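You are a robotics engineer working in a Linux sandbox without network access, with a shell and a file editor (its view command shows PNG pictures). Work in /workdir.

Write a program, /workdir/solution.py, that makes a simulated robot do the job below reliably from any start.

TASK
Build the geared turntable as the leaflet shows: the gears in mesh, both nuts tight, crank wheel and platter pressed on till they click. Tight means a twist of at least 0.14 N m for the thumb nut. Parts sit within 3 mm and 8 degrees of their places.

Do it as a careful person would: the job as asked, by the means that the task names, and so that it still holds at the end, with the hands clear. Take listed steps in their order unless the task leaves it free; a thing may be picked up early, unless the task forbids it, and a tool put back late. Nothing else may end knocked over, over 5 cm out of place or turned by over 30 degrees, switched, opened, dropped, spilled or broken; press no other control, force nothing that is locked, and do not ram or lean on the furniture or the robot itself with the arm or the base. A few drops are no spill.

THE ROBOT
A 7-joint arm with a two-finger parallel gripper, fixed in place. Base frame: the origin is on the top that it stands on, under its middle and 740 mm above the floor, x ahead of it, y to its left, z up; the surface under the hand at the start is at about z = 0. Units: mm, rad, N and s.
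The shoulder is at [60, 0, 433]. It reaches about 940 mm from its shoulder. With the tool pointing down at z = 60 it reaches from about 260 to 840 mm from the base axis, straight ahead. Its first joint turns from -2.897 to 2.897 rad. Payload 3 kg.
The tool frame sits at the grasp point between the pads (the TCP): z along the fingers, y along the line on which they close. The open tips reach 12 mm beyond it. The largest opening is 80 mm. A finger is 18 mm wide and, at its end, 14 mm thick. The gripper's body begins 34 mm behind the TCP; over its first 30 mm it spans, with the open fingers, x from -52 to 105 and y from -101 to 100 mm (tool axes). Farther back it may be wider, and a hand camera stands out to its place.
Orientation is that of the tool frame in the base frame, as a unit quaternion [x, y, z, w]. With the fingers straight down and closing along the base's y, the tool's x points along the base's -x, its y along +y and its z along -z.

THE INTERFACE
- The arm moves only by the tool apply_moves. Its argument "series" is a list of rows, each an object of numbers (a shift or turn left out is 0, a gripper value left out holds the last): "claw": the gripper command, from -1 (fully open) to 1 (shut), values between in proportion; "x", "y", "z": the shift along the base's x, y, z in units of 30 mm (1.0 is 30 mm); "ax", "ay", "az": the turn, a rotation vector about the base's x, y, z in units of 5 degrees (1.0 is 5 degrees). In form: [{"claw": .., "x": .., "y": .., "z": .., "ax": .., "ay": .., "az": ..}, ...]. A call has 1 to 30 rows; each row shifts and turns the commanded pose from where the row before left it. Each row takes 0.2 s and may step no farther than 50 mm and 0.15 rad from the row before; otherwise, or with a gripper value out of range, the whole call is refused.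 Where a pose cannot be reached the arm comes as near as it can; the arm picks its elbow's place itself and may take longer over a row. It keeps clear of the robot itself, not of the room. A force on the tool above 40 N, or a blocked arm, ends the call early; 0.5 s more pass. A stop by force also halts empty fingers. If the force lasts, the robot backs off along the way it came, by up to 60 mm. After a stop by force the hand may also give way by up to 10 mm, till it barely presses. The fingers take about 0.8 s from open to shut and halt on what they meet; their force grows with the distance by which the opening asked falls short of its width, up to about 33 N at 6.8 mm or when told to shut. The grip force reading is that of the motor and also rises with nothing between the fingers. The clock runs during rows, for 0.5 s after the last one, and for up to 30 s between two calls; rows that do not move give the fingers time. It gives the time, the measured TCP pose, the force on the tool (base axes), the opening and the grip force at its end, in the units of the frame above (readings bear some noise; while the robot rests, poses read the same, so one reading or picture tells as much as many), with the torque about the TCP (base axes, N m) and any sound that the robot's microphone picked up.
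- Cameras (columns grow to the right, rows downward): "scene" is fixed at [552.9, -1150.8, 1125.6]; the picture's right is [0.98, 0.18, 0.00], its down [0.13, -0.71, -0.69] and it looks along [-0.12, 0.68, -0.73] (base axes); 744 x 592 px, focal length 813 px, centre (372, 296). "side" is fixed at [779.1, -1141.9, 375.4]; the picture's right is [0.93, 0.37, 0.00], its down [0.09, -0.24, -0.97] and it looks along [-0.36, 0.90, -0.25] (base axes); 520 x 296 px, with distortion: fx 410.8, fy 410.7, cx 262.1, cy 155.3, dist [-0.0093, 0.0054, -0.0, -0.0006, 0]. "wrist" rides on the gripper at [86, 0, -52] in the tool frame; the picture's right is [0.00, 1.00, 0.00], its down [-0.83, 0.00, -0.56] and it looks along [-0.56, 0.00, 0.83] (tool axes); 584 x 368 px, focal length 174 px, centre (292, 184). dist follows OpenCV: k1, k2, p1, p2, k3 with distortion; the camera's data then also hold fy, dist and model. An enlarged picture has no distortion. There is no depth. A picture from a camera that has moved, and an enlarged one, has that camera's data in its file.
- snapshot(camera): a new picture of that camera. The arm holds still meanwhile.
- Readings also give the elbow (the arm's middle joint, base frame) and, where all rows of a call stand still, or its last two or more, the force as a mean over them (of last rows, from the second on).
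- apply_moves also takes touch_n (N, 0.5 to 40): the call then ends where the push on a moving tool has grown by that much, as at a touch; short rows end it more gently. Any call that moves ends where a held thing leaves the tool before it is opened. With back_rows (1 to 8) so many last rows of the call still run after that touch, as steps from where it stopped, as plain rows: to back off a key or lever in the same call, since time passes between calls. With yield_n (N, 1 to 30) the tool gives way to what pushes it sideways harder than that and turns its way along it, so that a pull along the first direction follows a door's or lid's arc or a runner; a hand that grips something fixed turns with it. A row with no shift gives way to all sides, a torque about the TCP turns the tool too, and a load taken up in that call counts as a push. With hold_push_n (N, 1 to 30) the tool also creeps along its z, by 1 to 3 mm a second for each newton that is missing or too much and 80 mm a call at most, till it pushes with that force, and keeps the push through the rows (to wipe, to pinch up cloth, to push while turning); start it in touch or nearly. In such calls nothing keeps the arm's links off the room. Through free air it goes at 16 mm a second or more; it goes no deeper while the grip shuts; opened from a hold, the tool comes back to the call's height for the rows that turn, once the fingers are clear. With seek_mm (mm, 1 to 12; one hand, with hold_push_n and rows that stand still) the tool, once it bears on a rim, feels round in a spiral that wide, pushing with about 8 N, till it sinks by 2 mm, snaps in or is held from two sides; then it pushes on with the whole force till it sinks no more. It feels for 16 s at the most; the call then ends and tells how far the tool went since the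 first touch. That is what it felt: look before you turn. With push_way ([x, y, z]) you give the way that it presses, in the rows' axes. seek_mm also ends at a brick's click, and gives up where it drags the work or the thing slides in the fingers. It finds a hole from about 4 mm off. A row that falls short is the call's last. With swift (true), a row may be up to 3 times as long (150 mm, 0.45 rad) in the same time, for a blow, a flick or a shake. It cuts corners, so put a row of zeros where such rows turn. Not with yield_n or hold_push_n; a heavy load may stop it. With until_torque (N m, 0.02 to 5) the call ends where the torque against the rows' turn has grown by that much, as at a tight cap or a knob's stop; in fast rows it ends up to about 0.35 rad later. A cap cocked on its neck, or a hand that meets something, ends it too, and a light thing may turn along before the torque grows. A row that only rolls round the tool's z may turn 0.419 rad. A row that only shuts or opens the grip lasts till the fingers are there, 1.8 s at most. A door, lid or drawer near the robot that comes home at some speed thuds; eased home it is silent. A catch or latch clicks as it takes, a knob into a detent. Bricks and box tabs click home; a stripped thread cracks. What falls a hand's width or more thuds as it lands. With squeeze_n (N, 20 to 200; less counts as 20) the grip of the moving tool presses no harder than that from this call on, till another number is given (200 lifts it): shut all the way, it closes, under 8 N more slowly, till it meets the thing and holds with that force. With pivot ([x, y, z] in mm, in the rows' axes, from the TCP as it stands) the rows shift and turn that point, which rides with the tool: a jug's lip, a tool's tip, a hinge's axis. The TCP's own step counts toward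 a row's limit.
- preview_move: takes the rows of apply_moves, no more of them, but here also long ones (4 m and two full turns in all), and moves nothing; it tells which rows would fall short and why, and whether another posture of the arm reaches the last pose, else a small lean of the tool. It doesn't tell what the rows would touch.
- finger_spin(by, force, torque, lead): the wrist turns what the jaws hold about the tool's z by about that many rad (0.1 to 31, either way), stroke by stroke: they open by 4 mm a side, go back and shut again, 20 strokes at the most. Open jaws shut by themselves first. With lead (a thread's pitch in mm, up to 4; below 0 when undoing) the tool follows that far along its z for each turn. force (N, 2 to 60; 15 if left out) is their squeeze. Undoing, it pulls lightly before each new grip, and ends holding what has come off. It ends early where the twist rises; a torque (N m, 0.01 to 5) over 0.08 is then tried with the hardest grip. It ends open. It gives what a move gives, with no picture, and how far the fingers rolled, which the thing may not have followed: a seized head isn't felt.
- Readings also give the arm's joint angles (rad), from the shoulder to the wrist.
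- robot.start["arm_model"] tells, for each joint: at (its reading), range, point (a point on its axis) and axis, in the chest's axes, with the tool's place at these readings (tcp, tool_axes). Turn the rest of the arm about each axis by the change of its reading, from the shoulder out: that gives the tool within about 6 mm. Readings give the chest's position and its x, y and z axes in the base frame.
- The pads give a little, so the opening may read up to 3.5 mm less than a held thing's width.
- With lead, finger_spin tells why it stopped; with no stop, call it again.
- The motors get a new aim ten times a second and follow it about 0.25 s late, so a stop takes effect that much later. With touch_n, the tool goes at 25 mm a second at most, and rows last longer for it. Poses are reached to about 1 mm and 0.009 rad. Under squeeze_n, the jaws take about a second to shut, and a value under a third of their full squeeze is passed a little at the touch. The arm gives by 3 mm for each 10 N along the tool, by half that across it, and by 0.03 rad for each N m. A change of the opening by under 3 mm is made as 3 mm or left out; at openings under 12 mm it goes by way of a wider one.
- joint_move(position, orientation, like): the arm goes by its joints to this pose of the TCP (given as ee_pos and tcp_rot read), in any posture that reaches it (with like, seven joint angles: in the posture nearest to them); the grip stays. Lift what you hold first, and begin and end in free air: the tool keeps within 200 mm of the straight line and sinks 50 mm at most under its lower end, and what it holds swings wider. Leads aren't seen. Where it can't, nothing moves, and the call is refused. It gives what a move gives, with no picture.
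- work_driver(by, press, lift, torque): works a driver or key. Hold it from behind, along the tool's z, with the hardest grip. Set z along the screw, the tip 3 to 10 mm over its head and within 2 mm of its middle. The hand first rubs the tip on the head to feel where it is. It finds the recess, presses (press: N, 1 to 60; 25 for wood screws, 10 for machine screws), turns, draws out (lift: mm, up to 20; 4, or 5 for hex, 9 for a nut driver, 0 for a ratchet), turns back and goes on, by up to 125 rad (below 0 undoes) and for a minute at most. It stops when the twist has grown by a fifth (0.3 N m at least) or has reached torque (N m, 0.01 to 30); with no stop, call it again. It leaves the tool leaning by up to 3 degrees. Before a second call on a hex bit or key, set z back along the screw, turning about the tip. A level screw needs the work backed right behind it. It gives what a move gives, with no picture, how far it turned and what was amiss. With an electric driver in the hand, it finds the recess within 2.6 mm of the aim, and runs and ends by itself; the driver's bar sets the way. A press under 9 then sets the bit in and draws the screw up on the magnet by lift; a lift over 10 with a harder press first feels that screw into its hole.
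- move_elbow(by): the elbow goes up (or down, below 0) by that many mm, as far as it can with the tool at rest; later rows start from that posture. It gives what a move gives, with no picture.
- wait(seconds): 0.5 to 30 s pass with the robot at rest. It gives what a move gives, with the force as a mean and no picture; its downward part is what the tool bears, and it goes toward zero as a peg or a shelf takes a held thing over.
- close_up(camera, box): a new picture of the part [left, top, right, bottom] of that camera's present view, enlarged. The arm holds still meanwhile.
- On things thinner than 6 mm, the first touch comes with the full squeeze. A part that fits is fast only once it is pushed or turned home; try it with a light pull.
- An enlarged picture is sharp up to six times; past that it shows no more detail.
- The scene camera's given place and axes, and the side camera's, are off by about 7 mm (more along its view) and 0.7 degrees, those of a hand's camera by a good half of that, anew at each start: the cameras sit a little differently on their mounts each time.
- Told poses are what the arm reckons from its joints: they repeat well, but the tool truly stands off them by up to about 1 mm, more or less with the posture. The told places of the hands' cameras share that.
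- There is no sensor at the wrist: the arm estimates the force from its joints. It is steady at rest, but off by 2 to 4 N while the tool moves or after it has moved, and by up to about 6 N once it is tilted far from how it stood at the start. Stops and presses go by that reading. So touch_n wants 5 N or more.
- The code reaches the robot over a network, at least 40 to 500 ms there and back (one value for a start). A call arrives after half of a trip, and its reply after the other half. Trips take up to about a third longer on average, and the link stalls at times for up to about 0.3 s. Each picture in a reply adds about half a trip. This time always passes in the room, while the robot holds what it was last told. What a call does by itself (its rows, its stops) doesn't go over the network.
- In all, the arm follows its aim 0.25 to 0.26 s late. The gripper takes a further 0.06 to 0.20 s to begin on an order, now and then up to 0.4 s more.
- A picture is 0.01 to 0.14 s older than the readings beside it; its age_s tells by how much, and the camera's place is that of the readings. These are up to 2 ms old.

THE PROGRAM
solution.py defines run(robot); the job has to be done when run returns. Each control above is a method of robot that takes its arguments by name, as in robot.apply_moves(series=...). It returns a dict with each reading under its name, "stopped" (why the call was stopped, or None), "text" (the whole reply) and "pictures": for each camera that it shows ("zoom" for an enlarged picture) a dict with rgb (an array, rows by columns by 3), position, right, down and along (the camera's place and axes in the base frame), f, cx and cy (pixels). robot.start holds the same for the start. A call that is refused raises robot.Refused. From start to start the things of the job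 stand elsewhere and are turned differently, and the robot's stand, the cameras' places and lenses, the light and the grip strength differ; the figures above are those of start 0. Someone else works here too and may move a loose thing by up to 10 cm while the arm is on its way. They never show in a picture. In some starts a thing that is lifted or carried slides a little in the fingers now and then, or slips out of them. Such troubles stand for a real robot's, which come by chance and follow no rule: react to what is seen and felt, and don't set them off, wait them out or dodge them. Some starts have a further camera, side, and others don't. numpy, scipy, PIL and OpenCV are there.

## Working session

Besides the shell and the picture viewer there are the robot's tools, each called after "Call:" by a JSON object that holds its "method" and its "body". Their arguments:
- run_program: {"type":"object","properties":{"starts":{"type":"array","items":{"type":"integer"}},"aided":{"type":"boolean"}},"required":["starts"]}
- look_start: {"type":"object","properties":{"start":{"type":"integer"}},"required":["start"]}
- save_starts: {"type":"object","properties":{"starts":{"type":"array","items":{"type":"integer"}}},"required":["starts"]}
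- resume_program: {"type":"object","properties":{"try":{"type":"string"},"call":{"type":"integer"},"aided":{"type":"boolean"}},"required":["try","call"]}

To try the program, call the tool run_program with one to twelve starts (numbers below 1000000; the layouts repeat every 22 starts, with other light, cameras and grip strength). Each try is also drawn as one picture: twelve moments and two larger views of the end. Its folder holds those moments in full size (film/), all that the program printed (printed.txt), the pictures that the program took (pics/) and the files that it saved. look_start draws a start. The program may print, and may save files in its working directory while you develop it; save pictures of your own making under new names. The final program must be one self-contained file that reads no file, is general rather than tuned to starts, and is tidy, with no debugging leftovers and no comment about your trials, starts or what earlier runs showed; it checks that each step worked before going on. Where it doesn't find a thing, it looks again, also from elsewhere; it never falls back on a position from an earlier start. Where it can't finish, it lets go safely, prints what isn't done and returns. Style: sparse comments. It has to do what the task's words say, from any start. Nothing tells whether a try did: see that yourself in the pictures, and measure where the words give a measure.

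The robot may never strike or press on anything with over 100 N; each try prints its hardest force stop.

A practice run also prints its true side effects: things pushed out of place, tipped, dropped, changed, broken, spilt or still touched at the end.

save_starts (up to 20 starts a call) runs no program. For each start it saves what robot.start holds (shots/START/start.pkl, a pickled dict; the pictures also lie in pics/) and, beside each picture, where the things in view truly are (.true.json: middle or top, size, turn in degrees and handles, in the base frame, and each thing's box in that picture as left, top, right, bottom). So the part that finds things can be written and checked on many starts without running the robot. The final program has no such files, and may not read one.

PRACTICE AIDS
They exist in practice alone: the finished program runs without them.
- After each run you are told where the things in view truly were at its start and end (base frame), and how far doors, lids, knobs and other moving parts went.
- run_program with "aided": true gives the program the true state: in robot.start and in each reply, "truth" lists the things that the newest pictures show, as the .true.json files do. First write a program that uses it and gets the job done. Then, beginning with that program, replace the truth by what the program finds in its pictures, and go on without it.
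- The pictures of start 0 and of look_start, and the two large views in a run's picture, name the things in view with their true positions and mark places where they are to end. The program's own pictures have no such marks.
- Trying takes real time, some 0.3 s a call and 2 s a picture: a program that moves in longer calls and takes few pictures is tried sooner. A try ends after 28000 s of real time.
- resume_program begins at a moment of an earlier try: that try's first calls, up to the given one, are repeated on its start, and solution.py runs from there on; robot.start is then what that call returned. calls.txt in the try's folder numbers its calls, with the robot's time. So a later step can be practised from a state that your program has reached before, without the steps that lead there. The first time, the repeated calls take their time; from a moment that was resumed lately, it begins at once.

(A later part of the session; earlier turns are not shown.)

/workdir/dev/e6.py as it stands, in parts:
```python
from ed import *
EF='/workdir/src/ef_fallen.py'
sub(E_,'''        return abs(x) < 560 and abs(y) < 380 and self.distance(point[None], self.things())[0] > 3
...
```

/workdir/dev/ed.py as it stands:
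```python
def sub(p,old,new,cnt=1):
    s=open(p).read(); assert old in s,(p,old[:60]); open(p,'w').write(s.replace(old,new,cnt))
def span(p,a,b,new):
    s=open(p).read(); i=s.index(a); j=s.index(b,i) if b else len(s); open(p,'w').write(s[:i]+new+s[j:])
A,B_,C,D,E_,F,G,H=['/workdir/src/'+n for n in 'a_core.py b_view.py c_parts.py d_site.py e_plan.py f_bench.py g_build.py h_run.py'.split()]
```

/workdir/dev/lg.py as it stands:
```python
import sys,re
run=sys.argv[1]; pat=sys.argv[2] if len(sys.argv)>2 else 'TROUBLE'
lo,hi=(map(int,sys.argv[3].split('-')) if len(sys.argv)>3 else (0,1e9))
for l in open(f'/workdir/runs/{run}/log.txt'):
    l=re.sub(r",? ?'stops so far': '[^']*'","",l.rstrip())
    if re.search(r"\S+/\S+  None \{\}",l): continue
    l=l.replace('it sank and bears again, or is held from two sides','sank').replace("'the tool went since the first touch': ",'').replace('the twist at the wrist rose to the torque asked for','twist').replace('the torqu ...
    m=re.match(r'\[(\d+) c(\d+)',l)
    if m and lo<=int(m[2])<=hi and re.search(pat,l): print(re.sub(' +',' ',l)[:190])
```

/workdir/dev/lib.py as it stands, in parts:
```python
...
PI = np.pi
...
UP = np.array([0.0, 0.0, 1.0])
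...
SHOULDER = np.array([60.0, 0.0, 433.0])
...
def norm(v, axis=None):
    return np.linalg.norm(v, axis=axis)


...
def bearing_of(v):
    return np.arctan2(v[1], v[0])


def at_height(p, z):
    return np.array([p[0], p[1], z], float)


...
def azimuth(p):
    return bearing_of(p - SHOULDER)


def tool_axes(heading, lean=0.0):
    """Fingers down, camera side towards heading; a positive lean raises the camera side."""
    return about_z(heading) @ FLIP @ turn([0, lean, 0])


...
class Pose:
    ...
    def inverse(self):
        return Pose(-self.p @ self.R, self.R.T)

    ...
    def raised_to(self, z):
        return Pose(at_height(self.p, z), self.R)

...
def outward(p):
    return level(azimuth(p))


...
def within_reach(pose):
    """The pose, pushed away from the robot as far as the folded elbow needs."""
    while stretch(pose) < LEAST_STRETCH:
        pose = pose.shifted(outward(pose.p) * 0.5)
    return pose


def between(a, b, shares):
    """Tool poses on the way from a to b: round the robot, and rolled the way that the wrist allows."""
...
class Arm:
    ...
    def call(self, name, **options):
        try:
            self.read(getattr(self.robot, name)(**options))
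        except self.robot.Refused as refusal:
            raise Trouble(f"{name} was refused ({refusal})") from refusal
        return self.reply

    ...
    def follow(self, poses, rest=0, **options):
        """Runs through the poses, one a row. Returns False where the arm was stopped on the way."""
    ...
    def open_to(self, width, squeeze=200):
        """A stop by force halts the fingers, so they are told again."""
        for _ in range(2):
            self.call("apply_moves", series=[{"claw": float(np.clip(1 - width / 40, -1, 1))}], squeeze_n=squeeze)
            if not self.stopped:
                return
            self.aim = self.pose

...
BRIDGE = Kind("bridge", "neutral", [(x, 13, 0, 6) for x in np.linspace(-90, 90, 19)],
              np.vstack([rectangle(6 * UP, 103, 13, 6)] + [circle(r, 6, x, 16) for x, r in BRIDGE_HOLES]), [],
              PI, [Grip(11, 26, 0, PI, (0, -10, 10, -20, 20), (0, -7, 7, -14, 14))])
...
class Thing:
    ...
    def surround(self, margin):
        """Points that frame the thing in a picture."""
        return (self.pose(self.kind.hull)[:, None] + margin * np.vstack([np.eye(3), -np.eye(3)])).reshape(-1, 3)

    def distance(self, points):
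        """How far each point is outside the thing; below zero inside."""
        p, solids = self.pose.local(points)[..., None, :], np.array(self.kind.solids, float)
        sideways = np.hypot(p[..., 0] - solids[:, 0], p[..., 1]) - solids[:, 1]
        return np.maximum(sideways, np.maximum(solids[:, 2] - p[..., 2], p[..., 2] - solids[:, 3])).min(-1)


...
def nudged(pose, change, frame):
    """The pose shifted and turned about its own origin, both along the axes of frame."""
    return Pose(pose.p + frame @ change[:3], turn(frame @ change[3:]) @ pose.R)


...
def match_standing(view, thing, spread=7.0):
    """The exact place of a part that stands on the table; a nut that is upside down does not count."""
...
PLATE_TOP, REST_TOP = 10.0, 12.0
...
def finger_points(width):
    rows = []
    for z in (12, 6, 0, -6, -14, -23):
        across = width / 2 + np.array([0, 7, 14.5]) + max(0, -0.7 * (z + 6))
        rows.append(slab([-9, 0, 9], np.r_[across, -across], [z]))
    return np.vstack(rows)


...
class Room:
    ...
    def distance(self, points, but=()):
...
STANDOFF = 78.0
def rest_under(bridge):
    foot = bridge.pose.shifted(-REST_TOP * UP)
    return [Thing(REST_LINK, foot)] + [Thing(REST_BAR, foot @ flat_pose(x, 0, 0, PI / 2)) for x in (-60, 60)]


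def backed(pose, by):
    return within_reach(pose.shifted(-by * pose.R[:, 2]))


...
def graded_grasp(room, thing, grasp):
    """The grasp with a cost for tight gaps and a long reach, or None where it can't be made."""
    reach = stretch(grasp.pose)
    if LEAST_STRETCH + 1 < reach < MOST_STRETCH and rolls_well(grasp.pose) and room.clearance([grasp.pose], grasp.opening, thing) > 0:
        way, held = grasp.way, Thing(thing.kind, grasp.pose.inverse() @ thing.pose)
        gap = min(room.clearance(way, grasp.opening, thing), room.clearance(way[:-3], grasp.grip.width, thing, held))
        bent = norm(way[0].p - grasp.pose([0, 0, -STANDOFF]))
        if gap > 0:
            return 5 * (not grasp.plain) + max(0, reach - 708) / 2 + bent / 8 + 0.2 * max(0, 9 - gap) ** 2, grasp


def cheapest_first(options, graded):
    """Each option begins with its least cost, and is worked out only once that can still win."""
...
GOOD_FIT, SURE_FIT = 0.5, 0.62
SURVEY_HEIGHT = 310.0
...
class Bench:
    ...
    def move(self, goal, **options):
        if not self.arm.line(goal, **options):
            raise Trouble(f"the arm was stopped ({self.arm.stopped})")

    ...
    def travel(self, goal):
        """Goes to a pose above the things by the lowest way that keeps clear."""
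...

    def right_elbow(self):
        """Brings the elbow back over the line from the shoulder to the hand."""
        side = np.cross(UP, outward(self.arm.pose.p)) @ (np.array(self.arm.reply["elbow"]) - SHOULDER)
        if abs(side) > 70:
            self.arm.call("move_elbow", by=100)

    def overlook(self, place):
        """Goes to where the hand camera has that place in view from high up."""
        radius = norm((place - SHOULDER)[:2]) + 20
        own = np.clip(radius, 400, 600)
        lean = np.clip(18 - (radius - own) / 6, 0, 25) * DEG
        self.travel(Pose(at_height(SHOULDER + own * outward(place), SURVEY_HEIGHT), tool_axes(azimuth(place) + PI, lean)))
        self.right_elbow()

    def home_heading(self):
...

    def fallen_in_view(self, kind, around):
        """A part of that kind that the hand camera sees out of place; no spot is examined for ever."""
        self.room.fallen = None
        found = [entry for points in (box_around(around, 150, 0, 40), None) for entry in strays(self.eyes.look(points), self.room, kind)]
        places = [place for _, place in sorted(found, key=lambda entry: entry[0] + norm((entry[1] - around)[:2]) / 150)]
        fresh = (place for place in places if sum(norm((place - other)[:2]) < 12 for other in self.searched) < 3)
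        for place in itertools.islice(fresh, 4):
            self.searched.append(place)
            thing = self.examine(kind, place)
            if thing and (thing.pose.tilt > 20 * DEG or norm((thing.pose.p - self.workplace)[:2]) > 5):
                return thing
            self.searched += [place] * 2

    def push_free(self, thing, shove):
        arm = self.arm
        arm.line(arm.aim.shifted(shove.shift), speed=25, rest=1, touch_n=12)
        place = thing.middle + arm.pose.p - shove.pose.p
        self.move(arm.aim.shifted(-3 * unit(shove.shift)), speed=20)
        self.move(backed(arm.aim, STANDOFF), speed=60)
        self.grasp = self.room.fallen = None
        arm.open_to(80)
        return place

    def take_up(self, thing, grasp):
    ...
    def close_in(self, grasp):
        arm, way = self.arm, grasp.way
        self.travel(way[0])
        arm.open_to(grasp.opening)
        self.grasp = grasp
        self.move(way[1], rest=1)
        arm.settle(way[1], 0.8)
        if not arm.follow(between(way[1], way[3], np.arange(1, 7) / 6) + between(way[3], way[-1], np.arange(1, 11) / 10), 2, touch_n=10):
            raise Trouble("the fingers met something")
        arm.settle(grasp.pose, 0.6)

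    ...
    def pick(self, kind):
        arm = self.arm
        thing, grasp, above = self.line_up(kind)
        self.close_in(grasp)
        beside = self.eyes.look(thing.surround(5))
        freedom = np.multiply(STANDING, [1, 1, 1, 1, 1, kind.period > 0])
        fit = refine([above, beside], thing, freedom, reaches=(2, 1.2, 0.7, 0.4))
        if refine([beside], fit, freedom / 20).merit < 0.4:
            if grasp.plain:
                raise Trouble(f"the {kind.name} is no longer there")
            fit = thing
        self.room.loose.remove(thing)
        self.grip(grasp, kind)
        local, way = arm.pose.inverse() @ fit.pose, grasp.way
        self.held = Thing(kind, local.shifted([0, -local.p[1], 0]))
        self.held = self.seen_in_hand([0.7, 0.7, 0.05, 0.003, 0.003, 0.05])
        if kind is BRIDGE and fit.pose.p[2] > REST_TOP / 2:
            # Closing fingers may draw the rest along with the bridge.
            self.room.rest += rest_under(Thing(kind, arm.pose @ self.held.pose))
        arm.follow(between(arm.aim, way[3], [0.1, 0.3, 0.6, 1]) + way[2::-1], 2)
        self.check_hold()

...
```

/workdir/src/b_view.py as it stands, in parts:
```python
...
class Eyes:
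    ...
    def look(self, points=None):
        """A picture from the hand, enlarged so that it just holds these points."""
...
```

```bash
cd /workdir && cat src/ef_fallen.py
```

```text
# ---------------------------------------------------------------- fallen parts

PLATE_BOX = grid_of([-112, 112], [-40, 40], [0, PLATE_TOP])
BOARD = np.array([(x, 0, 0) + h * BOARD_RISE for x in (-BOARD_HALF, BOARD_HALF) for h in (0, 120)])
GOOD_OUTLINE, GOOD_OVERLAP = 0.48, 0.62


def disc(size):
    return cv2.getStructuringElement(cv2.MORPH_ELLIPSE, (size, size))


def cover(view, bodies, margin=0.0):
    """A soft mask of the pixels that these convex bodies cover."""
    image = np.zeros(view.size[::-1], np.uint8)
    for points in bodies:
        if view.camera.local(points)[:, 2].min() > 10:
            rim = cv2.convexHull((16 * view.project(points)).astype(np.int32))
            cv2.fillConvexPoly(image, rim, 255, cv2.LINE_AA, 4)
            if margin:
                cv2.polylines(image, [rim], True, 255, int(2 * margin * view.scale(points[0])) + 1, cv2.LINE_AA, 4)
    return ramp(cv2.GaussianBlur(image / np.float32(255), (0, 0), 0.8), 0.5, 1)


def grey_mask(view, plate, kind):
    """The black pillars are darker than both plate and table; the other grey parts are paler than the plate."""
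    grey, light, wood = colours(view)["neutral"], tints(view)[..., 2], wood_tint(view)[2]
    bare = light[plate * grey > 0.5]
    contrast = light - (np.median(bare) if len(bare) else wood)
    if kind is PILLAR:
        return grey * (plate * ramp(contrast, -0.1, -0.35) + (1 - plate) * ramp(light - wood, -0.3, -0.6))
    return plate * grey * ramp(contrast, 0.15, 0.4) + (1 - plate) * np.maximum(grey, ramp(shade(view), 0.1, 0.22))


def traces(view, room, kind):
    """What may be a stray part of that kind in the picture, and how much each pixel can tell."""
    masks, base = colours(view), room.base
    mask, plate, posts = masks[kind.colour], cover(view, [base.pose(PLATE_BOX)], 1.5), list(base.bodies[:len(POSTS)])
    alike, others = [room.leaflet(BOARD)] if room.leaflet else [], []
    for thing in room.things(base, room.fallen):
        shares_colour = thing.kind.colour == kind.colour or {thing.kind.colour, kind.colour} == {"neutral", "blue"}
        (alike if shares_colour else others).extend(thing.bodies)
    if kind.colour == "neutral":
        mask = grey_mask(view, plate, kind)
        alike += posts
    if kind in (CRANK, PLATTER):
        mask = np.maximum(mask, masks["neutral"] * (1 - cover(view, others + posts + [base.pose(PLATE_BOX)], 1.5)))
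    alike += [base.pose(middle + grid_of([-15, 15], [-2.5, 2.5], [0])) for middle in MARKS.values()]
    mask = cv2.morphologyEx(mask, cv2.MORPH_CLOSE, disc(2 * int(view.f / 200) + 3))
    pixels = np.dstack(np.meshgrid(*map(np.arange, view.size)))
    weight = (1 - cover(view, alike, 2)) * np.maximum(mask, 1 - cover(view, others + posts, 1))
    weight *= in_sight(view, view.on_plane(pixels, 0))
    return mask * weight, weight


def strays(view, room, kind):
    """Places of the patches that no known thing accounts for, each with how far its size is off."""
    found, size = [], int(6 * view.scale(room.base.pose.p)) | 1
    mask = cv2.morphologyEx(traces(view, room, kind)[0], cv2.MORPH_OPEN, disc(size))
    for pixels in blobs(cv2.morphologyEx(mask, cv2.MORPH_CLOSE, disc(5 * size if kind is BRIDGE else size)), 8):
        ray = view.on_plane(pixels.mean(0), np.arange(90.0, 9, -2)[:, None])
        hits = np.flatnonzero(room.distance(ray) < 0)
        ray = ray[:hits[0] + 1] if len(hits) else ray
        place = ray[-5:][0] if len(hits) else ray[-1]
        if ray[0, 2] < 91 and room.in_bounds(ray[-1]):
            share = len(pixels) / max(cover(view, placed(kind, place, np.eye(3)).bodies).sum(), 1)
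            if 0.2 < share < 3:
                found.append((abs(np.log(share)), place))
    return found


def crossing(views, masks):
    """The point where the sight lines through the masks' middles meet."""
    lines, sums = 1e-6 * np.eye(3), np.zeros(3)
    for view, mask in zip(views, masks):
        m = cv2.moments(mask)
        if m["m00"] > 1:
            way = unit(view.on_plane([m["m10"] / m["m00"], m["m01"] / m["m00"]], 0) - view.camera.p)
            across = np.eye(3) - np.outer(way, way)
            lines, sums = lines + across, sums + across @ view.camera.p
    return np.linalg.solve(lines, sums)


def attitudes(kind, step):
    if kind is BRIDGE:
        return [about_z(yaw) @ turn([roll, 0, 0]) for yaw, roll in grid_of(np.arange(0, PI, 5 * DEG), np.arange(6) * PI / 6)]
    return [about_z(heading) @ turn([0, tilt, 0]) @ about_z(spin)
            for tilt in np.arange(0, (PI / 2 if kind.reversible else PI) + 0.01, step)
            for heading in np.linspace(0, 2 * PI, max(1, round(2 * PI / step * np.sin(tilt))), endpoint=False)
            for spin in np.arange(4 if kind is CRANK else 1) * PI / 2]


def placed(kind, middle, R):
    return Thing(kind, Pose(middle - R @ UP * kind.height / 2, R))


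def unrest(room, thing):
    """By how many mm the part floats over the things around it, or is sunk into them."""
    points = thing.pose(thing.kind.hull)
    return max(0, abs(min(points[:, 2].min() - room.level, room.distance(points, [room.fallen]).min())) - 1)


def likely_middles(views, masks, weights, room, kind, place):
    """The free points near that place which lie deepest in the masks of all views."""
    points = place + grid_of(steps(33, 1.5), steps(33, 1.5), steps(42, 1.5))
    gaps = np.minimum(points[:, 2] - room.level, room.distance(points, [room.fallen]))
    points = points[(gaps > 1) & (gaps < kind.radius + kind.height / 2)]
    support = sum(sample(cv2.GaussianBlur(mask + 0.4 * (1 - weight), (0, 0), 3 * view.scale(place)), view.project(points))
                  for view, mask, weight in zip(views, masks, weights))
    return points[np.argsort(-support)[:1200]]


def polished(thing, merit_of):
    """Climbs to the best pose nearby."""
    size, thing.merit = np.ptp(thing.kind.hull, axis=0)[[[1, 2], [0, 2], [0, 1]]].max(1) / 2, merit_of(thing)
    for step in (3, 1.5, 0.7, 0.35):
        for _ in range(5):
            before = thing
            for change in np.vstack([np.eye(6), -np.eye(6)]) * step:
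                trial = placed(thing.kind, thing.middle + change[:3], thing.pose.R @ turn(change[3:] / size))
                trial.merit = merit_of(trial)
                thing = trial if trial.merit > thing.merit else thing
            if thing is before:
                break
    return thing


def by_silhouettes(views, masks, weights, room, kind, centre):
    """Poses whose silhouettes overlap well with the masks."""
    frame = box_around(centre, np.hypot(kind.radius, kind.height / 2) + 12, centre[2] - 25, centre[2] + 25)
    masks = [mask * cover(view, [frame]) for view, mask in zip(views, masks)]
    centre = crossing(views, masks)

    def drawn(thing):
        return [cover(view, thing.bodies) * weight for view, weight in zip(views, weights)]

    def merit_of(thing):
        pairs = list(zip(drawn(thing), masks))
        overlap = sum(np.minimum(*pair).sum() for pair in pairs) / (1 + sum(np.maximum(*pair).sum() for pair in pairs))
        return overlap - 0.012 * unrest(room, thing)

    trials = [placed(kind, 2 * centre - crossing(views, drawn(placed(kind, centre, R))), R) for R in attitudes(kind, PI / 8)]
    return [polished(trial, merit_of) for trial in sorted(trials, key=merit_of)[-6:]]


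def filling(views, masks, weights, thing, shifts=np.zeros((1, 3))):
    """For each shift, the share of the part's core that lies in the masks."""
    core = thing.middle + 0.85 * (thing.pose(thing.kind.hull) - thing.middle) + shifts[:, None]
    inside, seen = (sum(sample(image, view.project(core)).mean(1) for view, image in zip(views, images)) for images in (masks, weights))
    return inside / np.maximum(seen, 0.5 * len(views))


def evenly(view, thing, others=()):
    """The visible edge samples, thinned where they crowd in the picture."""
    edges = moved(outline(view, thing, others), thing.pose)
    cells = (view.project(edges[:, :3]) / (2 * view.scale(thing.middle))).round()
    return edges[np.unique(cells, axis=0, return_index=True)[1]]


def by_edges(views, masks, weights, room, kind, middles):
    """Poses whose outlines lie near the pictures' edges."""
    fields, trials, shifts = [ridges(view, 1.4 * view.scale(middles[0])) for view in views], [], middles - middles[0]
    for R in attitudes(kind, PI / 12):
        thing = placed(kind, middles[0], R)
        scores = filling(views, masks, weights, thing, shifts)
        for view, field in zip(views, fields):
            edges = evenly(view, thing)
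            if len(edges):
                scores += agreement(view, field, edges, shifts) / len(views)
        trials.append(placed(kind, middles[np.argmax(scores)], R))
        trials[-1].merit = scores.max() - 0.012 * unrest(room, trials[-1])
    return sorted(trials, key=lambda trial: trial.merit)[-6:]


def sharpened(views, masks, weights, room, thing):
    """Fits the pose to the edges, and judges it by them and by the masks."""
    known, fields, freedom = room.things(room.fallen), [ridges(view, 1.2) for view in views], [2, 2, 2, 0.2, 0.2, 0]

    def on_edges(part, shifts=np.zeros((1, 3))):
        seen = [evenly(view, part, known) for view in views]
        total = sum(len(edges) * agreement(view, field, edges, shifts) for view, field, edges in zip(views, fields, seen) if len(edges))
        return (total + np.zeros(len(shifts))) / max(sum(map(len, seen)), 0.6 * sum(len(evenly(view, part)) for view in views), 60)

    if thing.kind is BRIDGE:
        slides, freedom = steps(30, 0.7)[:, None] * thing.pose.R[:, 0], [2, 2, 2, 0.2, 0.03, 0.03]
        thing = refine(views, thing, freedom, thing.pose.R, known, (2.5,))
        thing.pose = thing.pose.shifted(slides[np.argmax(on_edges(thing, slides))])
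    fit = refine(views, thing, freedom, thing.pose.R, known, (2.5, 1.5, 0.8, 0.5))
    fit.merit = on_edges(fit)[0] - max(0, 0.6 - filling(views, masks, weights, fit)[0]) - 0.03 * unrest(room, fit)
    return fit


def match_fallen(views, room, kind, place):
    """The part, in any attitude, that rests on something near that place and agrees with the views; or None."""
    plain = kind.underside is not None
    detail = 2.5 if plain else max(1.0, 36 / np.hypot(kind.radius, kind.height / 2))
    views = [view.shrunk(min(1.0, detail / view.scale(place))) for view in views]
    evidence = (views, *zip(*(traces(view, room, kind) for view in views)), room)
    middles = place[None] if kind is BRIDGE else likely_middles(*evidence, kind, place)
    fits = by_silhouettes(*evidence, kind, middles[:200].mean(0))
    if plain:
        fits += [] if kind is BRIDGE else by_edges(*evidence, kind, middles)
        fits = [sharpened(*evidence, fit) for fit in fits]
    best = max(fits, key=lambda fit: fit.merit)
    return best if best.merit > (GOOD_OUTLINE if plain else GOOD_OVERLAP) else None


def fallen_holds(thing):
    """Costs, places, tool axes and widths of holds: across the part, best so that one go stands it up, or on its ends."""
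    kind = thing.kind
    turns = [(lean, tool_axes(heading, lean)) for lean in steps(PI, 5 * DEG) for heading in np.arange(24) * PI / 12]
    for pose in [thing.pose] + [other_way_up(thing).pose] * kind.reversible:
        for (x, radius, low, high), (lean, R) in itertools.product(kind.solids, turns):
            if high - low >= 6:
                left = max(0, lean / DEG - 50, -25 - lean / DEG)
                cost = min(22, left / 1.5) + max(0, left - 90) + abs(x) / 5 + 20 / (high - low)
                for extra, z in ((0, max((low + high) / 2, high - 10)), (9, high - 1), (11, low + 1)):
                    yield cost + extra, pose([x, 0, z]), pose.R @ R, 2 * radius
    if kind.radius < 15:
        for heading, side in itertools.product(steps(PI, 10 * DEG), (-1, 1)):
            yield 28, thing.middle, thing.pose.R @ about_z(heading) @ turn([side * PI / 2, 0, 0]), kind.height


def bridge_holds(thing):
    """The same for the bridge, which is held by its edges or by its faces."""
    for x, side, heading, lean in itertools.product(steps(75, 15), range(4), (0, PI), steps(45, 9) * DEG):
        R = thing.pose.R @ turn([side * PI / 2, 0, 0]) @ tool_axes(heading, lean)
        yield abs(x) / 4, thing.pose([x, 0, 3]) + 2 * UP, R, 6 if side % 2 else 26


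def rests(held, opening):
    """Costs, tool axes and TCP heights with which the held part can be let go over the table, the most upright first."""
    axis, found = held.pose.R[:, 2], []
    leans = [tool_axes(0, lean * DEG) for lean in range(-50, 76, 5)] + [FLIP @ turn([side * 22 * DEG, 0, 0]) for side in (-1, 1)]
    for R in [turn(swing(FLIP @ axis, UP)) @ FLIP] + leans:
        foot, tilt = (held.pose(held.kind.hull) @ R[2]).min(), np.arccos(np.clip(R[2] @ axis, -1, 1)) / DEG
        lowest = min(foot, (finger_points(opening)[:, :3] @ R[2]).min() - 0.5, (BODY[:, :3] @ R[2] - BODY[:, 3]).min() - 4)
        if foot - lowest < (6 if tilt > 70 else 3.5):
            # A wheel that is not brought past its rim falls back on its face.
            found.append((tilt + 4 * max(0, tilt - 78) + 4 * (foot - lowest) + 5 * (1 + R[2, 2]), R, -lowest))
    return sorted(found, key=lambda entry: entry[0])


def held_by(tool, thing):
    """The part in the tool's axes; where both ends are alike, that one counts as the top which is easier to raise."""
    flip = thing.kind.reversible and thing.pose.R[:, 2] @ tool.R @ [0.5, 0, -1] < 0
    return Thing(thing.kind, tool.inverse() @ (other_way_up(thing) if flip else thing).pose)


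def fallen_grasps(room, thing):
    def graded(anchor, R, grip, slide, depth, play):
        pose, opening = Pose(anchor - R @ [slide, 0, depth], R), min(80.0, grip.width + play)
        fingers = pose(finger_points(opening)[:, :3])
        pose = pose.shifted(UP * max(0, (room.floor(fingers) + 1.5 - fingers[:, 2]).max()))
        along, _, deep = pose.local(anchor)
        if abs(along) < max(7, grip.width / 4) and deep < 10 and thing.distance(pose(finger_points(grip.width + 1)[:, :3])).min() > -0.5:
            result = graded_grasp(room, thing, Grasp(pose, grip, opening, False))
            for cost, _, _ in rests(held_by(pose, thing), opening) if result else []:
                return result[0] - 5 + cost / 5 + max(0, deep - 8), result[1]

    holds = bridge_holds(thing) if thing.kind is BRIDGE else fallen_holds(thing)
    options = [(cost + extra + np.arccos(min(1, -R[2, 2])) / (12 * DEG), anchor, R, Grip(0, width), slide, depth, play)
               for cost, anchor, R, width in holds if -R[2, 2] > np.cos(56 * DEG) and abs(R[2, 1]) < 0.6
               for extra, depth, play in ((0, 3, 14), (2, 8, 14), (5, 3, 7), (7, 8, 7))
               for slide in np.array([0, -1, 1]) * max(4, width / 6)]
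    return cheapest_first(options, graded)


@dataclass
class Shove(Grasp):
    shift: np.ndarray


def shoves(room, thing):
    """Straight pushes with shut fingers that bring a hemmed-in part into the open, the most useful first."""
    hull, fingers, options = thing.pose(thing.kind.hull), finger_points(0)[:, :3], []

    def graded(shift, heading, lean, offset):
        R, way = tool_axes(heading, lean), unit(shift)
        tips = fingers[fingers[:, 2] > 0] @ R.T
        place = thing.middle + way * (((hull - thing.middle) @ way).min() - (tips @ way).max() - 4) + offset * np.cross(UP, way)
        height = max(hull[:, 2].min(), room.floor(place + tips).max()) + 2
        shove = Shove(Pose(at_height(place, height - tips[:, 2].min()), R), Grip(0, 0), 0.0, False, shift + 4 * way)
        path = [shove.pose.shifted(share * shove.shift) for share in np.linspace(0, 1, 12)]
        if height < hull[:, 2].max() - 2.5 and all(LEAST_STRETCH < stretch(pose) < MOST_STRETCH and rolls_well(pose) for pose in path[::11]):
            gap = room.clearance(path[::11], 0, thing)
            if gap > 1.5:
                gap = min(room.clearance(shove.way, 0), room.clearance(path + [backed(path[-1], 40)], 0, thing))
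                return (0.2 * max(0, 6 - gap) ** 2, shove) if gap > 1.5 else None

    first = thing.pose.yaw if thing.kind is BRIDGE else room.base.pose.yaw
    least = min(0, room.distance(hull, [thing]).min()) - 1.5
    for angle in first + np.arange(0, 2 * PI - 0.01, PI / 2 if thing.kind is BRIDGE else PI / 12):
        for length in range(10, 141, 10):
            shift = length * level(angle)
            if room.distance(hull + shift, [thing]).min() < least or not room.in_bounds(thing.middle + 1.5 * shift):
                break
            space = min(60, room.distance((thing.middle + shift)[None], [thing] + room.rest)[0])
            options += [(length / 8 + 60 - space + abs(lean) / 5 + abs(offset), shift, angle + side * PI / 2, lean * DEG, offset)
                        for side, lean, offset in itertools.product(range(4), (0, -15, 15, 30), (0, -5, 5, -10, 10)) if length > 10]
    return cheapest_first(options, graded)
```

```bash
cd /workdir && cat src/c_parts.py; cat dev/ed.py
```

```text
# ---------------------------------------------------------------- parts

@dataclass
class Grip:
    """Height of the TCP on the part, the part's width there, and the turns and offsets that are allowed."""
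    z: float
    width: float
    turn: float = 0.0
    period: float = 0.0
    slides: tuple = (0,)
    shifts: tuple = (0,)
    cost: float = 0.0


@dataclass(eq=False)
class Kind:
    """Solids are upright cylinders (x, radius, low, high); walls are those whose sides show as edges."""
    name: str
    colour: str
    solids: list
    edges: np.ndarray
    walls: list
    period: float
    grips: list
    underside: np.ndarray = None

    def __post_init__(self):
        self.height = max(high for _, _, _, high in self.solids)
        self.radius = max(abs(x) + r for x, r, _, _ in self.solids)
        self.hull = np.vstack([circle(r, z, x, 16)[:, :3] for x, r, *zs in self.solids for z in zs])
        self.reversible = len({solid[1:] for solid in self.solids}) == 1
        if self.reversible:
            self.underside = moved(self.edges, Pose(self.height * UP, FLIP))


def teeth(count, z, phase=0.0):
    tip, root = count + 2.0, count - 2.4
    flanks = [(count - 1.4, 1.45, -0.05), (count + 0.8, 1.0, -0.4)] if count > 12 else [(10.7, 1.2, 0.1), (13.0, 0.9, -0.42)]
    tooth = [(r, s * half, z, *unit([1, s * slant, 0])) for r, half, slant in flanks for s in (-1, 1)]
    tooth = np.vstack([tooth, [tip, 0, z, 0, 1, 0], circle(root, z, count=2 * count)[1]])
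    return np.vstack([moved(tooth, flat_pose(0, 0, 0, phase + 2 * PI * k / count)) for k in range(count)])


def hexagon(top):
    def corners(radius, z):
        return np.array([at_height(radius * level(a), z) for a in (np.arange(6) + 0.5) * PI / 3])
    return polygon(corners(4.6, top), 1.5)


def tube(name, colour, radius, bore, height, grip_z, shifts=(0,)):
    body = [(0, radius, 0, height)]
    return Kind(name, colour, body, np.vstack([circle(radius, height), circle(bore, height)]), body, 0,
                [Grip(grip_z, 2 * radius, slides=(0, -3, 3), shifts=shifts)])


WIDE_SLIDES = (0, -6, 6, -11, 11, -15, 15)
WHEEL_GRIP = Grip(13.5, 51.6, 7.5 * DEG, 15 * DEG, WIDE_SLIDES, cost=12)
BEARING = tube("thrust bearing", "neutral", 9.5, 4.2, 7, 13.3, (0, -7, 7, -14, 14))
SHORT_SPACER = tube("short spacer", "neutral", 7, 4.2, 16, 18)
LONG_SPACER = tube("long spacer", "green", 7, 4.2, 25, 23.5)
PILLAR = tube("pillar", "neutral", 7, 3.3, 35, 30)
NUT = Kind("thumb nut", "gold", [(0, 7.5, 0, 2), (0, 9.6, 2, 11)], np.vstack([circle(9.53, 11), circle(3.3, 11)]),
           [(0, 9.7, 2, 11)], 0, [Grip(13.7, 19.4, slides=(0, -3, 3), shifts=(0, -7, 7, -14, 14))],
           np.vstack([circle(7.5, 0), circle(3.3, 0), circle(9.53, 2)]))
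DRIVE_GEAR = Kind("drive gear", "red", [(0, 14, 0, 8), (0, 7, 8, 36), (0, 5.3, 36, 47)],
                  np.vstack([teeth(12, 8), hexagon(47)]), [(0, 7, 8, 36)], 60 * DEG, [Grip(32, 14)])
DOUBLE_GEAR = Kind("double gear", "gold", [(0, 26, 0, 8), (0, 14, 8, 17)],
                   np.vstack([teeth(24, 8), teeth(12, 17, 22.5 * DEG), circle(4.2, 17)]), [],
                   30 * DEG, [Grip(21.5, 27.2, 7.5 * DEG, 30 * DEG), WHEEL_GRIP])
PLATTER_GEAR = Kind("platter gear", "blue", [(0, 26, 0, 8), (0, 7, 8, 18), (0, 5.3, 18, 29)],
                    np.vstack([teeth(24, 8), hexagon(29)]), [(0, 7, 8, 18)], 60 * DEG, [Grip(21.5, 14), WHEEL_GRIP])
CRANK = Kind("crank wheel", "red", [(0, 10, 0, 12), (0, 23.6, 12, 20), (16, 4.5, 20, 39)],
             circle(23.5, 20), [(16, 4.5, 20, 38)], 2 * PI, [Grip(22, 48, slides=WIDE_SLIDES)])
PLATTER = Kind("platter", "blue", [(0, 10, 0, 12), (0, 28.6, 12, 19.4), (0, 26, 19, 20)],
               np.vstack([circle(28.5, 19.4), circle(26, 20)]), [], 0, [Grip(22, 58, slides=WIDE_SLIDES)])
BRIDGE_HOLES = [(s * x, r) for x, r in ((18.25, 4.5), (54.75, 7.6), (92.75, 3.5)) for s in (-1, 1)]
BRIDGE = Kind("bridge", "neutral", [(x, 13, 0, 6) for x in np.linspace(-90, 90, 19)],
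              np.vstack([rectangle(6 * UP, 103, 13, 6)] + [circle(r, 6, x, 16) for x, r in BRIDGE_HOLES]), [],
              PI, [Grip(11, 26, 0, PI, (0, -10, 10, -20, 20), (0, -7, 7, -14, 14))])
SMALL_KINDS = [BEARING, SHORT_SPACER, LONG_SPACER, PILLAR, NUT, DRIVE_GEAR, DOUBLE_GEAR, PLATTER_GEAR, CRANK, PLATTER]


@dataclass(eq=False)
class Thing:
    kind: Kind
    pose: Pose
    merit: float = 0.0

    @property
    def middle(self):
        return self.pose(UP * self.kind.height / 2)

    @property
    def bodies(self):
        return self.pose(self.kind.hull).reshape(1 if self.kind is BRIDGE else len(self.kind.solids), -1, 3)

    def surround(self, margin):
        """Points that frame the thing in a picture."""
        return (self.pose(self.kind.hull)[:, None] + margin * np.vstack([np.eye(3), -np.eye(3)])).reshape(-1, 3)

    def distance(self, points):
        """How far each point is outside the thing; below zero inside."""
        p, solids = self.pose.local(points)[..., None, :], np.array(self.kind.solids, float)
        sideways = np.hypot(p[..., 0] - solids[:, 0], p[..., 1]) - solids[:, 1]
        return np.maximum(sideways, np.maximum(solids[:, 2] - p[..., 2], p[..., 2] - solids[:, 3])).min(-1)


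def other_way_up(thing):
    return Thing(thing.kind, thing.pose @ Pose(thing.kind.height * UP, FLIP))


def in_hand_shape(points, width):
    """Which points (tool axes) lie within the fingers or the gripper's body."""
    x, y, z = abs(points[..., 0]), abs(points[..., 1]) - width / 2, points[..., 2]
    out = np.clip(-0.7 * (z + 5), 0, 12)
    return ((x < 10.5) & (y > out - 0.5) & (y < 15.5 + out) & (z < TIP + 0.5)) | ((z < -33) & (x < 22))


def outline(view, thing, others=()):
    """The thing's edge samples, in its own axes, that the camera can see."""
    eye = thing.pose.local(view.camera.p)
    below = eye[2] < thing.kind.height / 2 and thing.kind.underside is not None
    rows = [thing.kind.underside if below else thing.kind.edges]
    for x, radius, low, high in thing.kind.walls:
        way, span = eye[:2] - (x, 0), np.arange(low + 1.5, high - 1, 1.5)
        if norm(way) > 1.5 * radius:
            for side in (-1, 1):
                foot = radius * level(bearing_of(way) + side * np.arccos(radius / norm(way))) + (x, 0, 0)
                rows.append(np.array([np.r_[at_height(foot, z), UP] for z in span]).reshape(-1, 6))
            rows.append(circle(radius, high if below else low, x)[::2])
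    edges = np.vstack(rows)
    points = thing.pose(edges[:, :3])
    ways = view.camera.p - points
    rays = points[:, None] + (ways / norm(ways, axis=1)[:, None])[:, None] * np.geomspace(0.8, 110, 36)[:, None]
    hidden = np.any([(other.distance(rays) < (-0.2 if other is thing else 0.5)).any(1) for other in (thing, *others)], 0)
    if view.tool:
        hidden |= in_hand_shape(view.tool.local(rays), view.width).any(1)
    return edges[~hidden & view.shows(points, 4)]


def nudged(pose, change, frame):
    """The pose shifted and turned about its own origin, both along the axes of frame."""
    return Pose(pose.p + frame @ change[:3], turn(frame @ change[3:]) @ pose.R)


def grid_of(*axes):
    return np.array(list(itertools.product(*axes)), float)


def steps(half, step):
    return np.arange(-(half // step), half // step + 1) * step


def refine(views, thing, freedom, frame=np.eye(3), others=(), reaches=(1.2, 0.7, 0.4)):
    """Fits the pose to the edges nearby; freedom gives how far each of the six changes may be expected to go."""
    freedom, x = np.array(freedom, float), np.zeros(6)
    for reach in reaches:
        now, found = Thing(thing.kind, nudged(thing.pose, x * freedom, frame)), []
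        for view in views:
            edges, scale = outline(view, now, others), view.scale(now.middle)
            if len(edges) > 5:
                places, normals, sound = nearest_edges(view, moved(edges, now.pose), max(2.0, reach * scale))
                found.append((view, edges[sound, :3], places[sound], normals[sound] / (0.5 + 0.08 * scale)))

        def residuals(y):
            pose = nudged(thing.pose, y * freedom, frame)
            misses = np.concatenate([[0]] + [((view.project(pose(p)) - q) * n).sum(1) for view, p, q, n in found])
            return np.r_[np.sign(misses) * np.sqrt(np.log1p(misses ** 2)), y]
        x = least_squares(residuals, x, method="lm", max_nfev=120, ftol=1e-4).x
    fitted = Thing(thing.kind, nudged(thing.pose, x * freedom, frame))
    seen = [(view, moved(edges, fitted.pose)) for view in views for edges in [outline(view, fitted, others)] if len(edges)]
    total = sum(len(edges) * agreement(view, ridges(view, 1 + 0.08 * view.scale(fitted.middle)), edges)[0] for view, edges in seen)
    fitted.merit = total / max(sum(len(edges) for _, edges in seen), 0.3 * len(thing.kind.edges))
    return fitted


def match(view, thing, shifts, turns, freedom, frame=np.eye(3), others=()):
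    """Tries all shifts and turns on the picture's edges, then refines the best few."""
    field, trials = ridges(view, max(1.0, 0.45 * view.scale(thing.middle))), []
    shifts = shifts @ frame.T
    for twist in turns:
        turned = Thing(thing.kind, nudged(thing.pose, np.r_[0, 0, 0, twist], frame))
        edges = outline(view, turned, others)
        if len(edges) > 5:
            scores = agreement(view, field, moved(edges, turned.pose), shifts)
            for _ in range(2):
                best = np.argmax(scores)
                trials.append((scores[best], turned.pose.shifted(shifts[best])))
                scores[norm(shifts - shifts[best], axis=1) < 2] = -1
    trials.sort(key=lambda trial: -trial[0])
    fits = [refine([view], Thing(thing.kind, pose), freedom, frame, others)
            for score, pose in trials[:4] if score >= 0.8 * trials[0][0]]
    return max(fits, key=lambda fit: fit.merit, default=Thing(thing.kind, thing.pose))


def yaws_of(kind):
    """Turns about the axis that cover the part's symmetry."""
    step = {CRANK: 4 * DEG, DRIVE_GEAR: 4 * DEG}.get(kind, 2.5 * DEG)
    return grid_of([0], [0], np.arange(0, max(kind.period, step / 2), step))


def match_standing(view, thing, spread=7.0):
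    """The exact place of a part that stands on the table; a nut that is upside down does not count."""
    shifts = grid_of(steps(spread, 0.8), steps(spread, 0.8), [0])
    turns = grid_of([0], [0], steps(4 * DEG, 0.4 * DEG)) if thing.kind is BRIDGE else yaws_of(thing.kind)
    freedom = [3, 3, 0.1, 0, 0, 0.1 * (thing.kind.period > 0)]
    fit = match(view, thing, shifts, turns, freedom)
    if thing.kind is NUT and match(view, other_way_up(thing), shifts, turns, freedom).merit > fit.merit:
        fit.merit = 0.0
    return fit
def sub(p,old,new,cnt=1):
    s=open(p).read(); assert old in s,(p,old[:60]); open(p,'w').write(s.replace(old,new,cnt))
def span(p,a,b,new):
    s=open(p).read(); i=s.index(a); j=s.index(b,i) if b else len(s); open(p,'w').write(s[:i]+new+s[j:])
A,B_,C,D,E_,F,G,H=['/workdir/src/'+n for n in 'a_core.py b_view.py c_parts.py d_site.py e_plan.py f_bench.py g_build.py h_run.py'.split()]
```

```bash
cd /workdir && python3 dev/lg.py 040_start45 'DROP|EXAM|grasp|PUSHED|TROUBLE|touch|TRUE|ASIDE' 250-680 | cut -c1-175; grep -h "passed its limit" runs/040_start*/log.txt | cut -c1-200
```

```text
[313 c276 v87] DROPPED long spacer carry at [ 559. -205. 99.] base[41. 20.]
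[313 c276 v87] TROUBLE injected @apply_moves<call<follow<line<move<travel<thread_on<build
[323 c291 v94] TRUE [([538.0, -117.0, 7.0], 90)] count0 []
[338 c302 v99] EXAMINE long spacer at [ 537. -116. 10.] -> [ 537.5 -115.1 5.6] ax[-1. 0.09 -0.01] m0.69 Terr[-0.5 1.9 -1.4] y-96 t90
[338 c303 v99] grasp [ 558. -141. 13.] z[ 0. 0. -1.] open0
[373 c312 v99] PUSHED [-17. 17. 0.] to [520. -98. 6.]
[376 c323 v108] TRUE [([523.0, -106.0, 7.0], 90)] count0 []
[393 c334 v113] EXAMINE long spacer at [ 522. -104. 10.] -> [ 522.5 -104.5 5.8] ax[1. 0.04 0.01] m0.68 Terr[-0.5 1.5 -1.2] y-88 t90
[393 c335 v113] grasp [ 546. -127. 13.] z[ 0. 0. -1.] open0
[424 c344 v113] PUSHED [-17. 17. 0.] to [505. -88. 6.]
[427 c354 v121] TRUE [([507.0, -96.0, 7.0], 90)] count0 []
[443 c365 v126] EXAMINE long spacer at [507. -94. 10.] -> [506.7 -94.3 6.4] ax[-0.97 -0.23 -0. ] m0.66 Terr[-0.3 1.7 -0.6] y-78 t90
[443 c366 v126] grasp [481. -76. 13.] z[ 0. 0. -1.] open0
[474 c379 v126] PUSHED [ 17. -17. 0.] to [ 524. -111. 6.]
[478 c387 v132] TRUE [([521.0, -104.0, 7.0], 90)] count0 []
[492 c398 v137] EXAMINE long spacer at [ 520. -102. 10.] -> [ 521.2 -103.1 6.1] ax[0.87 0.49 0.01] m0.66 Terr[ 0.2 0.9 -0.9] y-60 t90
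[492 c399 v137] grasp [ 513. -108. 16.] z[-0.61 -0.34 -0.72] open28
[516 c406 v137] close_in/rescue row 15: touch p[ 521.3 -103.4 26.6] F[-0. -1. 1.] w28.2
[516 c406 v137] TROUBLE the fingers met something @close_in<rescue<recover<build
[527 c421 v144] TRUE [([521.0, -104.0, 7.0], 90)] count0 []
[543 c432 v149] EXAMINE long spacer at [ 522. -102. 10.] -> [ 520.9 -102.9 6. ] ax[0.87 0.5 0. ] m0.60 Terr[-0.1 1.1 -1. ] y-60 t90
[543 c433 v149] grasp [ 513. -107. 18.] z[-0.58 -0.41 -0.71] open21
[566 c440 v149] close_in/rescue row 13: touch p[ 522.3 -101.9 28.8] F[ 1. -1. 1.] w21.5
[566 c440 v149] TROUBLE the fingers met something @close_in<rescue<recover<build
[577 c455 v156] TRUE [([520.0, -105.0, 7.0], 90)] count0 []
[617 c504 v189] EXAMINE long spacer at [ 508. -114. 10.] -> [ 519.8 -103.8 6. ] ax[-0.86 -0.51 -0.01] m0.62 Terr[-0.2 1.2 -1. ] y-60 t90
[617 c505 v189] grasp [ 512. -109. 16.] z[-0.6 -0.36 -0.72] open28
[639 c511 v189] close_in/rescue row 14: touch p[ 520.9 -103. 26.5] F[ 2. -2. 2.] w28.5
[639 c511 v189] TROUBLE the fingers met something @close_in<rescue<find<line_up<pick<fetch<build
[650 c527 v197] TRUE [([518.0, -107.0, 7.0], 90)] count0 []
[695 c582 v236] EXAMINE long spacer at [ 506. -114. 10.] -> [ 517.8 -106.2 5.8] ax[0.87 0.49 0.01] m0.61 Terr[-0.2 0.8 -1.2] y-60 t90
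[695 c583 v236] grasp [494. -90. 13.] z[ 0. 0. -1.] open0
[729 c596 v236] PUSHED [ 17. -17. 0.] to [ 535. -123. 5.]
[732 c606 v244] TRUE [([528.0, -119.0, 7.0], 90)] count0 []
[748 c617 v249] EXAMINE long spacer at [ 527. -118. 10.] -> [ 527.4 -117.6 6.2] ax[0.68 0.73 0.02] m0.66 Terr[-0.6 1.4 -0.8] y-44 t90
[748 c618 v249] grasp [ 525. -120. 15.] z[ 0.25 0.27 -0.93] open28
[775 c628 v249] grasp [ 390. -239. 20.] z[-0.37 0.67 -0.64] open28
[790 c637 v249] line/set_aside row 9: touch p[ 390.1 -238.2 19.8] F[-0. 0. 2.] w12.2
[793 c639 v249] ASIDE [ 388. -236. 2.]
[797 c649 v256] TRUE [([389.0, -237.0, 13.0], 180)] count1 [0.79]
[1110 c997 v293]    press/g  row 3: the force on the tool passed its limit at 40 N (the readings are from after the stop)  p[556.7 229.5  75.6] F[-3.  2.  3.] w56.6
[1173 c879 v270]    set_aside/g  row 1: the force on the tool passed its limit at 40 N (the readings are from after the stop)  p[689.2 151.2  13.8] F[-2.  1.  5.] w32.1
[1074 c890 v322]    close_in/pick  row 10: the force on the tool passed its limit at 45 N (the readings are from after the stop)  p[251.2 116.9  41.6] F[ 1. -0. -0.] w27.0
```

```bash
cd /workdir && cp -r src /tmp/src_v40 && cd dev && python3 - <<'E'
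from ed import *
EF='/workdir/src/ef_fallen.py'
sub(E_,'''    @property
    def way(self):
        return between(backed(self.pose, STANDOFF), self.pose, [0, 0.3, 0.5, 0.65, 0.8, 0.9, 1])
''','''    def along(self, shares):
        return [backed(self.pose, STANDOFF * (1 - share)) for share in shares]

    @property
    def way(self):
        return self.along([0, 0.3, 0.5, 0.65, 0.8, 0.9, 1])
''')
sub(E_,'''        bent = norm(way[0].p - grasp.pose([0, 0, -STANDOFF]))
        if gap > 0:
''','''        bent = norm(way[0].p - grasp.pose([0, 0, -STANDOFF]))
        if bent > 1:
            fingers = finger_points(grasp.opening)[:, :3]
            gap = min(gap, 3 * thing.distance(np.vstack([pose(fingers) for pose in grasp.along(np.linspace(0.3, 1, 15))])).min())
        if gap > 0:
''')
sub(F,'''        if not arm.follow(between(way[1], way[3], np.arange(1, 7) / 6) + between(way[3], way[-1], np.arange(1, 11) / 10), 2, touch_n=10):''',
'''        if not arm.follow(grasp.along(np.r_[np.linspace(0.36, 0.65, 6), np.linspace(0.685, 1, 10)]), 2, touch_n=10):''')
sub(F,'''        local, way = arm.pose.inverse() @ fit.pose, grasp.way
''','''        local = arm.pose.inverse() @ fit.pose
''')
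sub(F,'''        arm.follow(between(arm.aim, way[3], [0.1, 0.3, 0.6, 1]) + way[2::-1], 2)
''','''        arm.follow(grasp.along([0.965, 0.9, 0.8, 0.65, 0.5, 0.3, 0]), 2)
''')
span(F,'    def right_elbow(self):','    def overlook(self, place):','''    def right_posture(self):
        """Work close to the robot swings the elbow aside and winds the shoulder up; that is undone high over the table."""
        arm, way = self.arm, outward(self.arm.pose.p)
        aside = np.cross(UP, way) @ (np.array(arm.reply["elbow"]) - SHOULDER)
        if abs(aside) > 70 or abs(arm.reply["joint angles"][2]) > 1:
            high = Pose(at_height(SHOULDER + 450 * way, 400), tool_axes(bearing_of(way) + PI))
            self.move(within_reach(arm.aim.raised_to(high.p[2])))
            self.move(high, rest=2)
            arm.call("joint_move", position=high.p.tolist(), orientation=Rotation.from_matrix(high.R).as_quat().tolist(),
                     like=[float(bearing_of(way)), -0.25, 0, 2.45, 0, 0.95, 0])
            arm.aim = arm.pose

''')
sub(F,'''        self.travel(Pose(at_height(SHOULDER + own * outward(place), SURVEY_HEIGHT), tool_axes(azimuth(place) + PI, lean)))
        self.right_elbow()
''','''        self.right_posture()
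        self.travel(Pose(at_height(SHOULDER + own * outward(place), SURVEY_HEIGHT), tool_axes(azimuth(place) + PI, lean)))
''')
sub(G,'''        arm.open_to(80)
        self.right_elbow()
''','''        arm.open_to(80)
        self.right_posture()
''')
sub(EF,"options += [(length / 8 + 60 - space + abs(lean) / 5","options += [(length / 8 + 2 * (60 - space) + abs(lean) / 5")
sub(F,'''        self.room.fallen = None
        found = [''','''        self.room.fallen = None
        self.remeasure(around)
        found = [''')
sub(F,'''    def fallen_in_view(self, kind, around):''','''    def remeasure(self, around):
        """Follows the parts near that place, which a falling thing or the fingers may have nudged."""
        for thing in self.room.loose:
            if thing.distance(at_height(around, 5)) < 60:
                fit = match_standing(self.eyes.look(thing.surround(12)), thing, 10)
                if fit.merit > SURE_FIT and norm(fit.middle - thing.middle) > 2:
                    thing.pose = fit.pose
                    self.room.rest += rest_under(fit) * (thing.kind is BRIDGE and fit.pose.p[2] > REST_TOP / 2)

    def fallen_in_view(self, kind, around):''')
E
cd /workdir && cat src/b_view.py | sed -n 1,140p
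```

```text
# ---------------------------------------------------------------- pictures

WRIST_MOUNT = Pose(np.array([86.3, 0.0, -52.0]),
                   np.array([[0, -0.8271, -0.5621], [1, 0, 0], [0, -0.5621, 0.8271]]))


class View:
    """A picture with the pose of its camera (axes: right, down, along)."""

    def __init__(self, picture, camera, tool=None, width=80.0, table=None):
        self.rgb = picture["rgb"]
        self.f = picture["f"]
        self.centre = np.array([picture["cx"], picture["cy"]]) - 0.5
        self.size = np.array(self.rgb.shape[1::-1])
        self.camera, self.tool, self.width = camera, tool, width
        self.smooth = cv2.GaussianBlur(self.rgb.astype(np.float32), (0, 0), 0.8)
        self.tone = 20 * np.sqrt(self.smooth + 6)
        self.table = table_tint(self) if table is None else table

    def project(self, points):
        d = self.camera.local(points)
        return d[..., :2] / np.maximum(d[..., 2:], 1.0) * self.f + self.centre

    def on_plane(self, pixels, z):
        uv = (np.asarray(pixels, float) - self.centre) / self.f
        ray = np.concatenate([uv, np.ones(uv.shape[:-1] + (1,))], -1) @ self.camera.R.T
        return self.camera.p + ray * ((z - self.camera.p[2]) / np.minimum(ray[..., 2:], -0.02))

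    def shows(self, points, margin=0):
        uv = self.project(points)
        return np.all((uv >= margin) & (uv <= self.size - 1 - margin), axis=-1)

    def scale(self, point):
        """Pixels per mm at that point."""
        return self.f / max(self.camera.local(point)[2], 1.0)

    def shrunk(self, factor):
        cx, cy = factor * (self.centre + 0.5)
        rgb = cv2.resize(self.rgb, None, fx=factor, fy=factor, interpolation=cv2.INTER_AREA)
        return View(dict(rgb=rgb, f=factor * self.f, cx=cx, cy=cy), self.camera, self.tool, self.width, self.table)


def sample(image, pixels):
    """Values of an image at any array of pixel places; zero outside."""
    flat = pixels.reshape(-1, 2).astype(np.float32)
    grid = np.pad(flat, ((0, -len(flat) % 1024), (0, 0))).reshape(-1, 1024, 2)
    values = cv2.remap(image, grid[..., 0], grid[..., 1], cv2.INTER_LINEAR)
    return values.reshape((-1,) + image.shape[2:])[:len(flat)].reshape(pixels.shape[:-1] + image.shape[2:])


def fixed_view(picture):
    u, _, vt = np.linalg.svd(np.array([picture[k] for k in ("right", "down", "along")]).T)
    return View(picture, Pose(np.array(picture["position"], float), u @ vt))


def tints(view):
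    """Per pixel: red over green, blue over green and brightness, all as logarithms."""
    r, g, b = np.log(view.smooth + 10).transpose(2, 0, 1)
    return np.dstack([r - g, b - g, (r + g + b) / 3])


def commonest(samples, some):
    middle = np.median(some, axis=0)
    for _ in range(3):
        near = samples[norm((samples - middle) * [1, 1, 0.2], axis=1) < 0.1]
        middle = np.median(near, axis=0) if len(near) else middle
    return middle


def table_tint(view):
    """The table's tint under this camera's colour cast: the warmest that covers much of a wide view."""
    samples = tints(view)[::3, ::3].reshape(-1, 3)
    samples = samples[samples[:, 2] > samples[:, 2].mean() - 0.8]
    order = np.argsort(samples[:, 0] - samples[:, 1])
    return commonest(samples, samples[order[int(0.8 * len(order)):int(0.93 * len(order))]])


def wood_tint(view):
    """The table's tint in the light of this picture."""
    samples = tints(view)[::3, ::3].reshape(-1, 3)
    wooden = samples[norm((samples - view.table) * [1, 1, 0.08], axis=1) < 0.1]
    return commonest(wooden, wooden) if len(wooden) > 50 else view.table


def ramp(x, low, high):
    return np.clip((x - low) / (high - low), 0, 1).astype(np.float32)


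def colours(view):
    """Soft masks of the kit's colours, judged against the table top in the same picture."""
    if not hasattr(view, "masks"):
        u, v, light = (tints(view) - wood_tint(view)).transpose(2, 0, 1)
        red = ramp(u, 0.14, 0.3) * ramp(u + v, 0.08, 0.28)
        green = ramp(u, -0.3, -0.5) * ramp(v, 0.3, 0.15)
        blue = ramp(v, 0.42, 0.62)
        gold = ramp(v, -0.16, -0.32) * (1 - red) * (1 - green)
        plain = (1 - red) * (1 - green) * (1 - blue) * (1 - gold)
        neutral = plain * np.maximum(ramp(light, -0.6, -0.95), ramp(v - u, 0.17, 0.3))
        view.masks = dict(red=red, green=green, blue=blue, gold=gold, neutral=neutral, wood=plain - neutral)
    return view.masks


class Eyes:
    """Takes pictures; the hand camera's mount is corrected once it has been calibrated."""

    def __init__(self, robot, arm):
        self.robot, self.arm = robot, arm
        self.mount = WRIST_MOUNT
        self.wrist = View(robot.start["pictures"]["wrist"], None)
        self.fixed = {name: fixed_view(p) for name, p in robot.start["pictures"].items() if name != "wrist"}

    def look(self, points=None):
        """A picture from the hand, enlarged so that it just holds these points."""
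        whole = self.wrist
        whole.camera, low, high = self.arm.pose @ self.mount, np.zeros(2), whole.size
        if points is not None:
            uv = whole.project(points) + 0.5
            low, high = np.clip(uv.min(0), 0, whole.size), np.clip(uv.max(0), 0, whole.size)
            half = np.maximum(high - low, whole.size / 6) / 2
            middle = np.clip((low + high) / 2, half, whole.size - half)
            low, high = middle - half, middle + half
        reply = self.robot.close_up(camera="wrist", box=[int(round(v)) for v in (*low, *high)])
        return View(reply["pictures"]["zoom"], whole.camera, self.arm.pose, self.arm.width, whole.table)


def box_around(p, radius, low, high):
    return np.array([(p[0] + radius * np.cos(a), p[1] + radius * np.sin(a), z)
                     for a in np.arange(8) * PI / 4 for z in (low, high)])


# ---------------------------------------------------------------- edges

def circle(radius, z, x=0.0, count=None):
    """Edge samples: each row holds a point and the edge's direction there."""
    a = np.linspace(0, 2 * PI, count or int(np.clip(5 * radius, 16, 72)), endpoint=False)
    c, s, o = np.cos(a), np.sin(a), np.zeros_like(a)
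    return np.stack([x + radius * c, radius * s, z + o, -s, c, o], 1)
```

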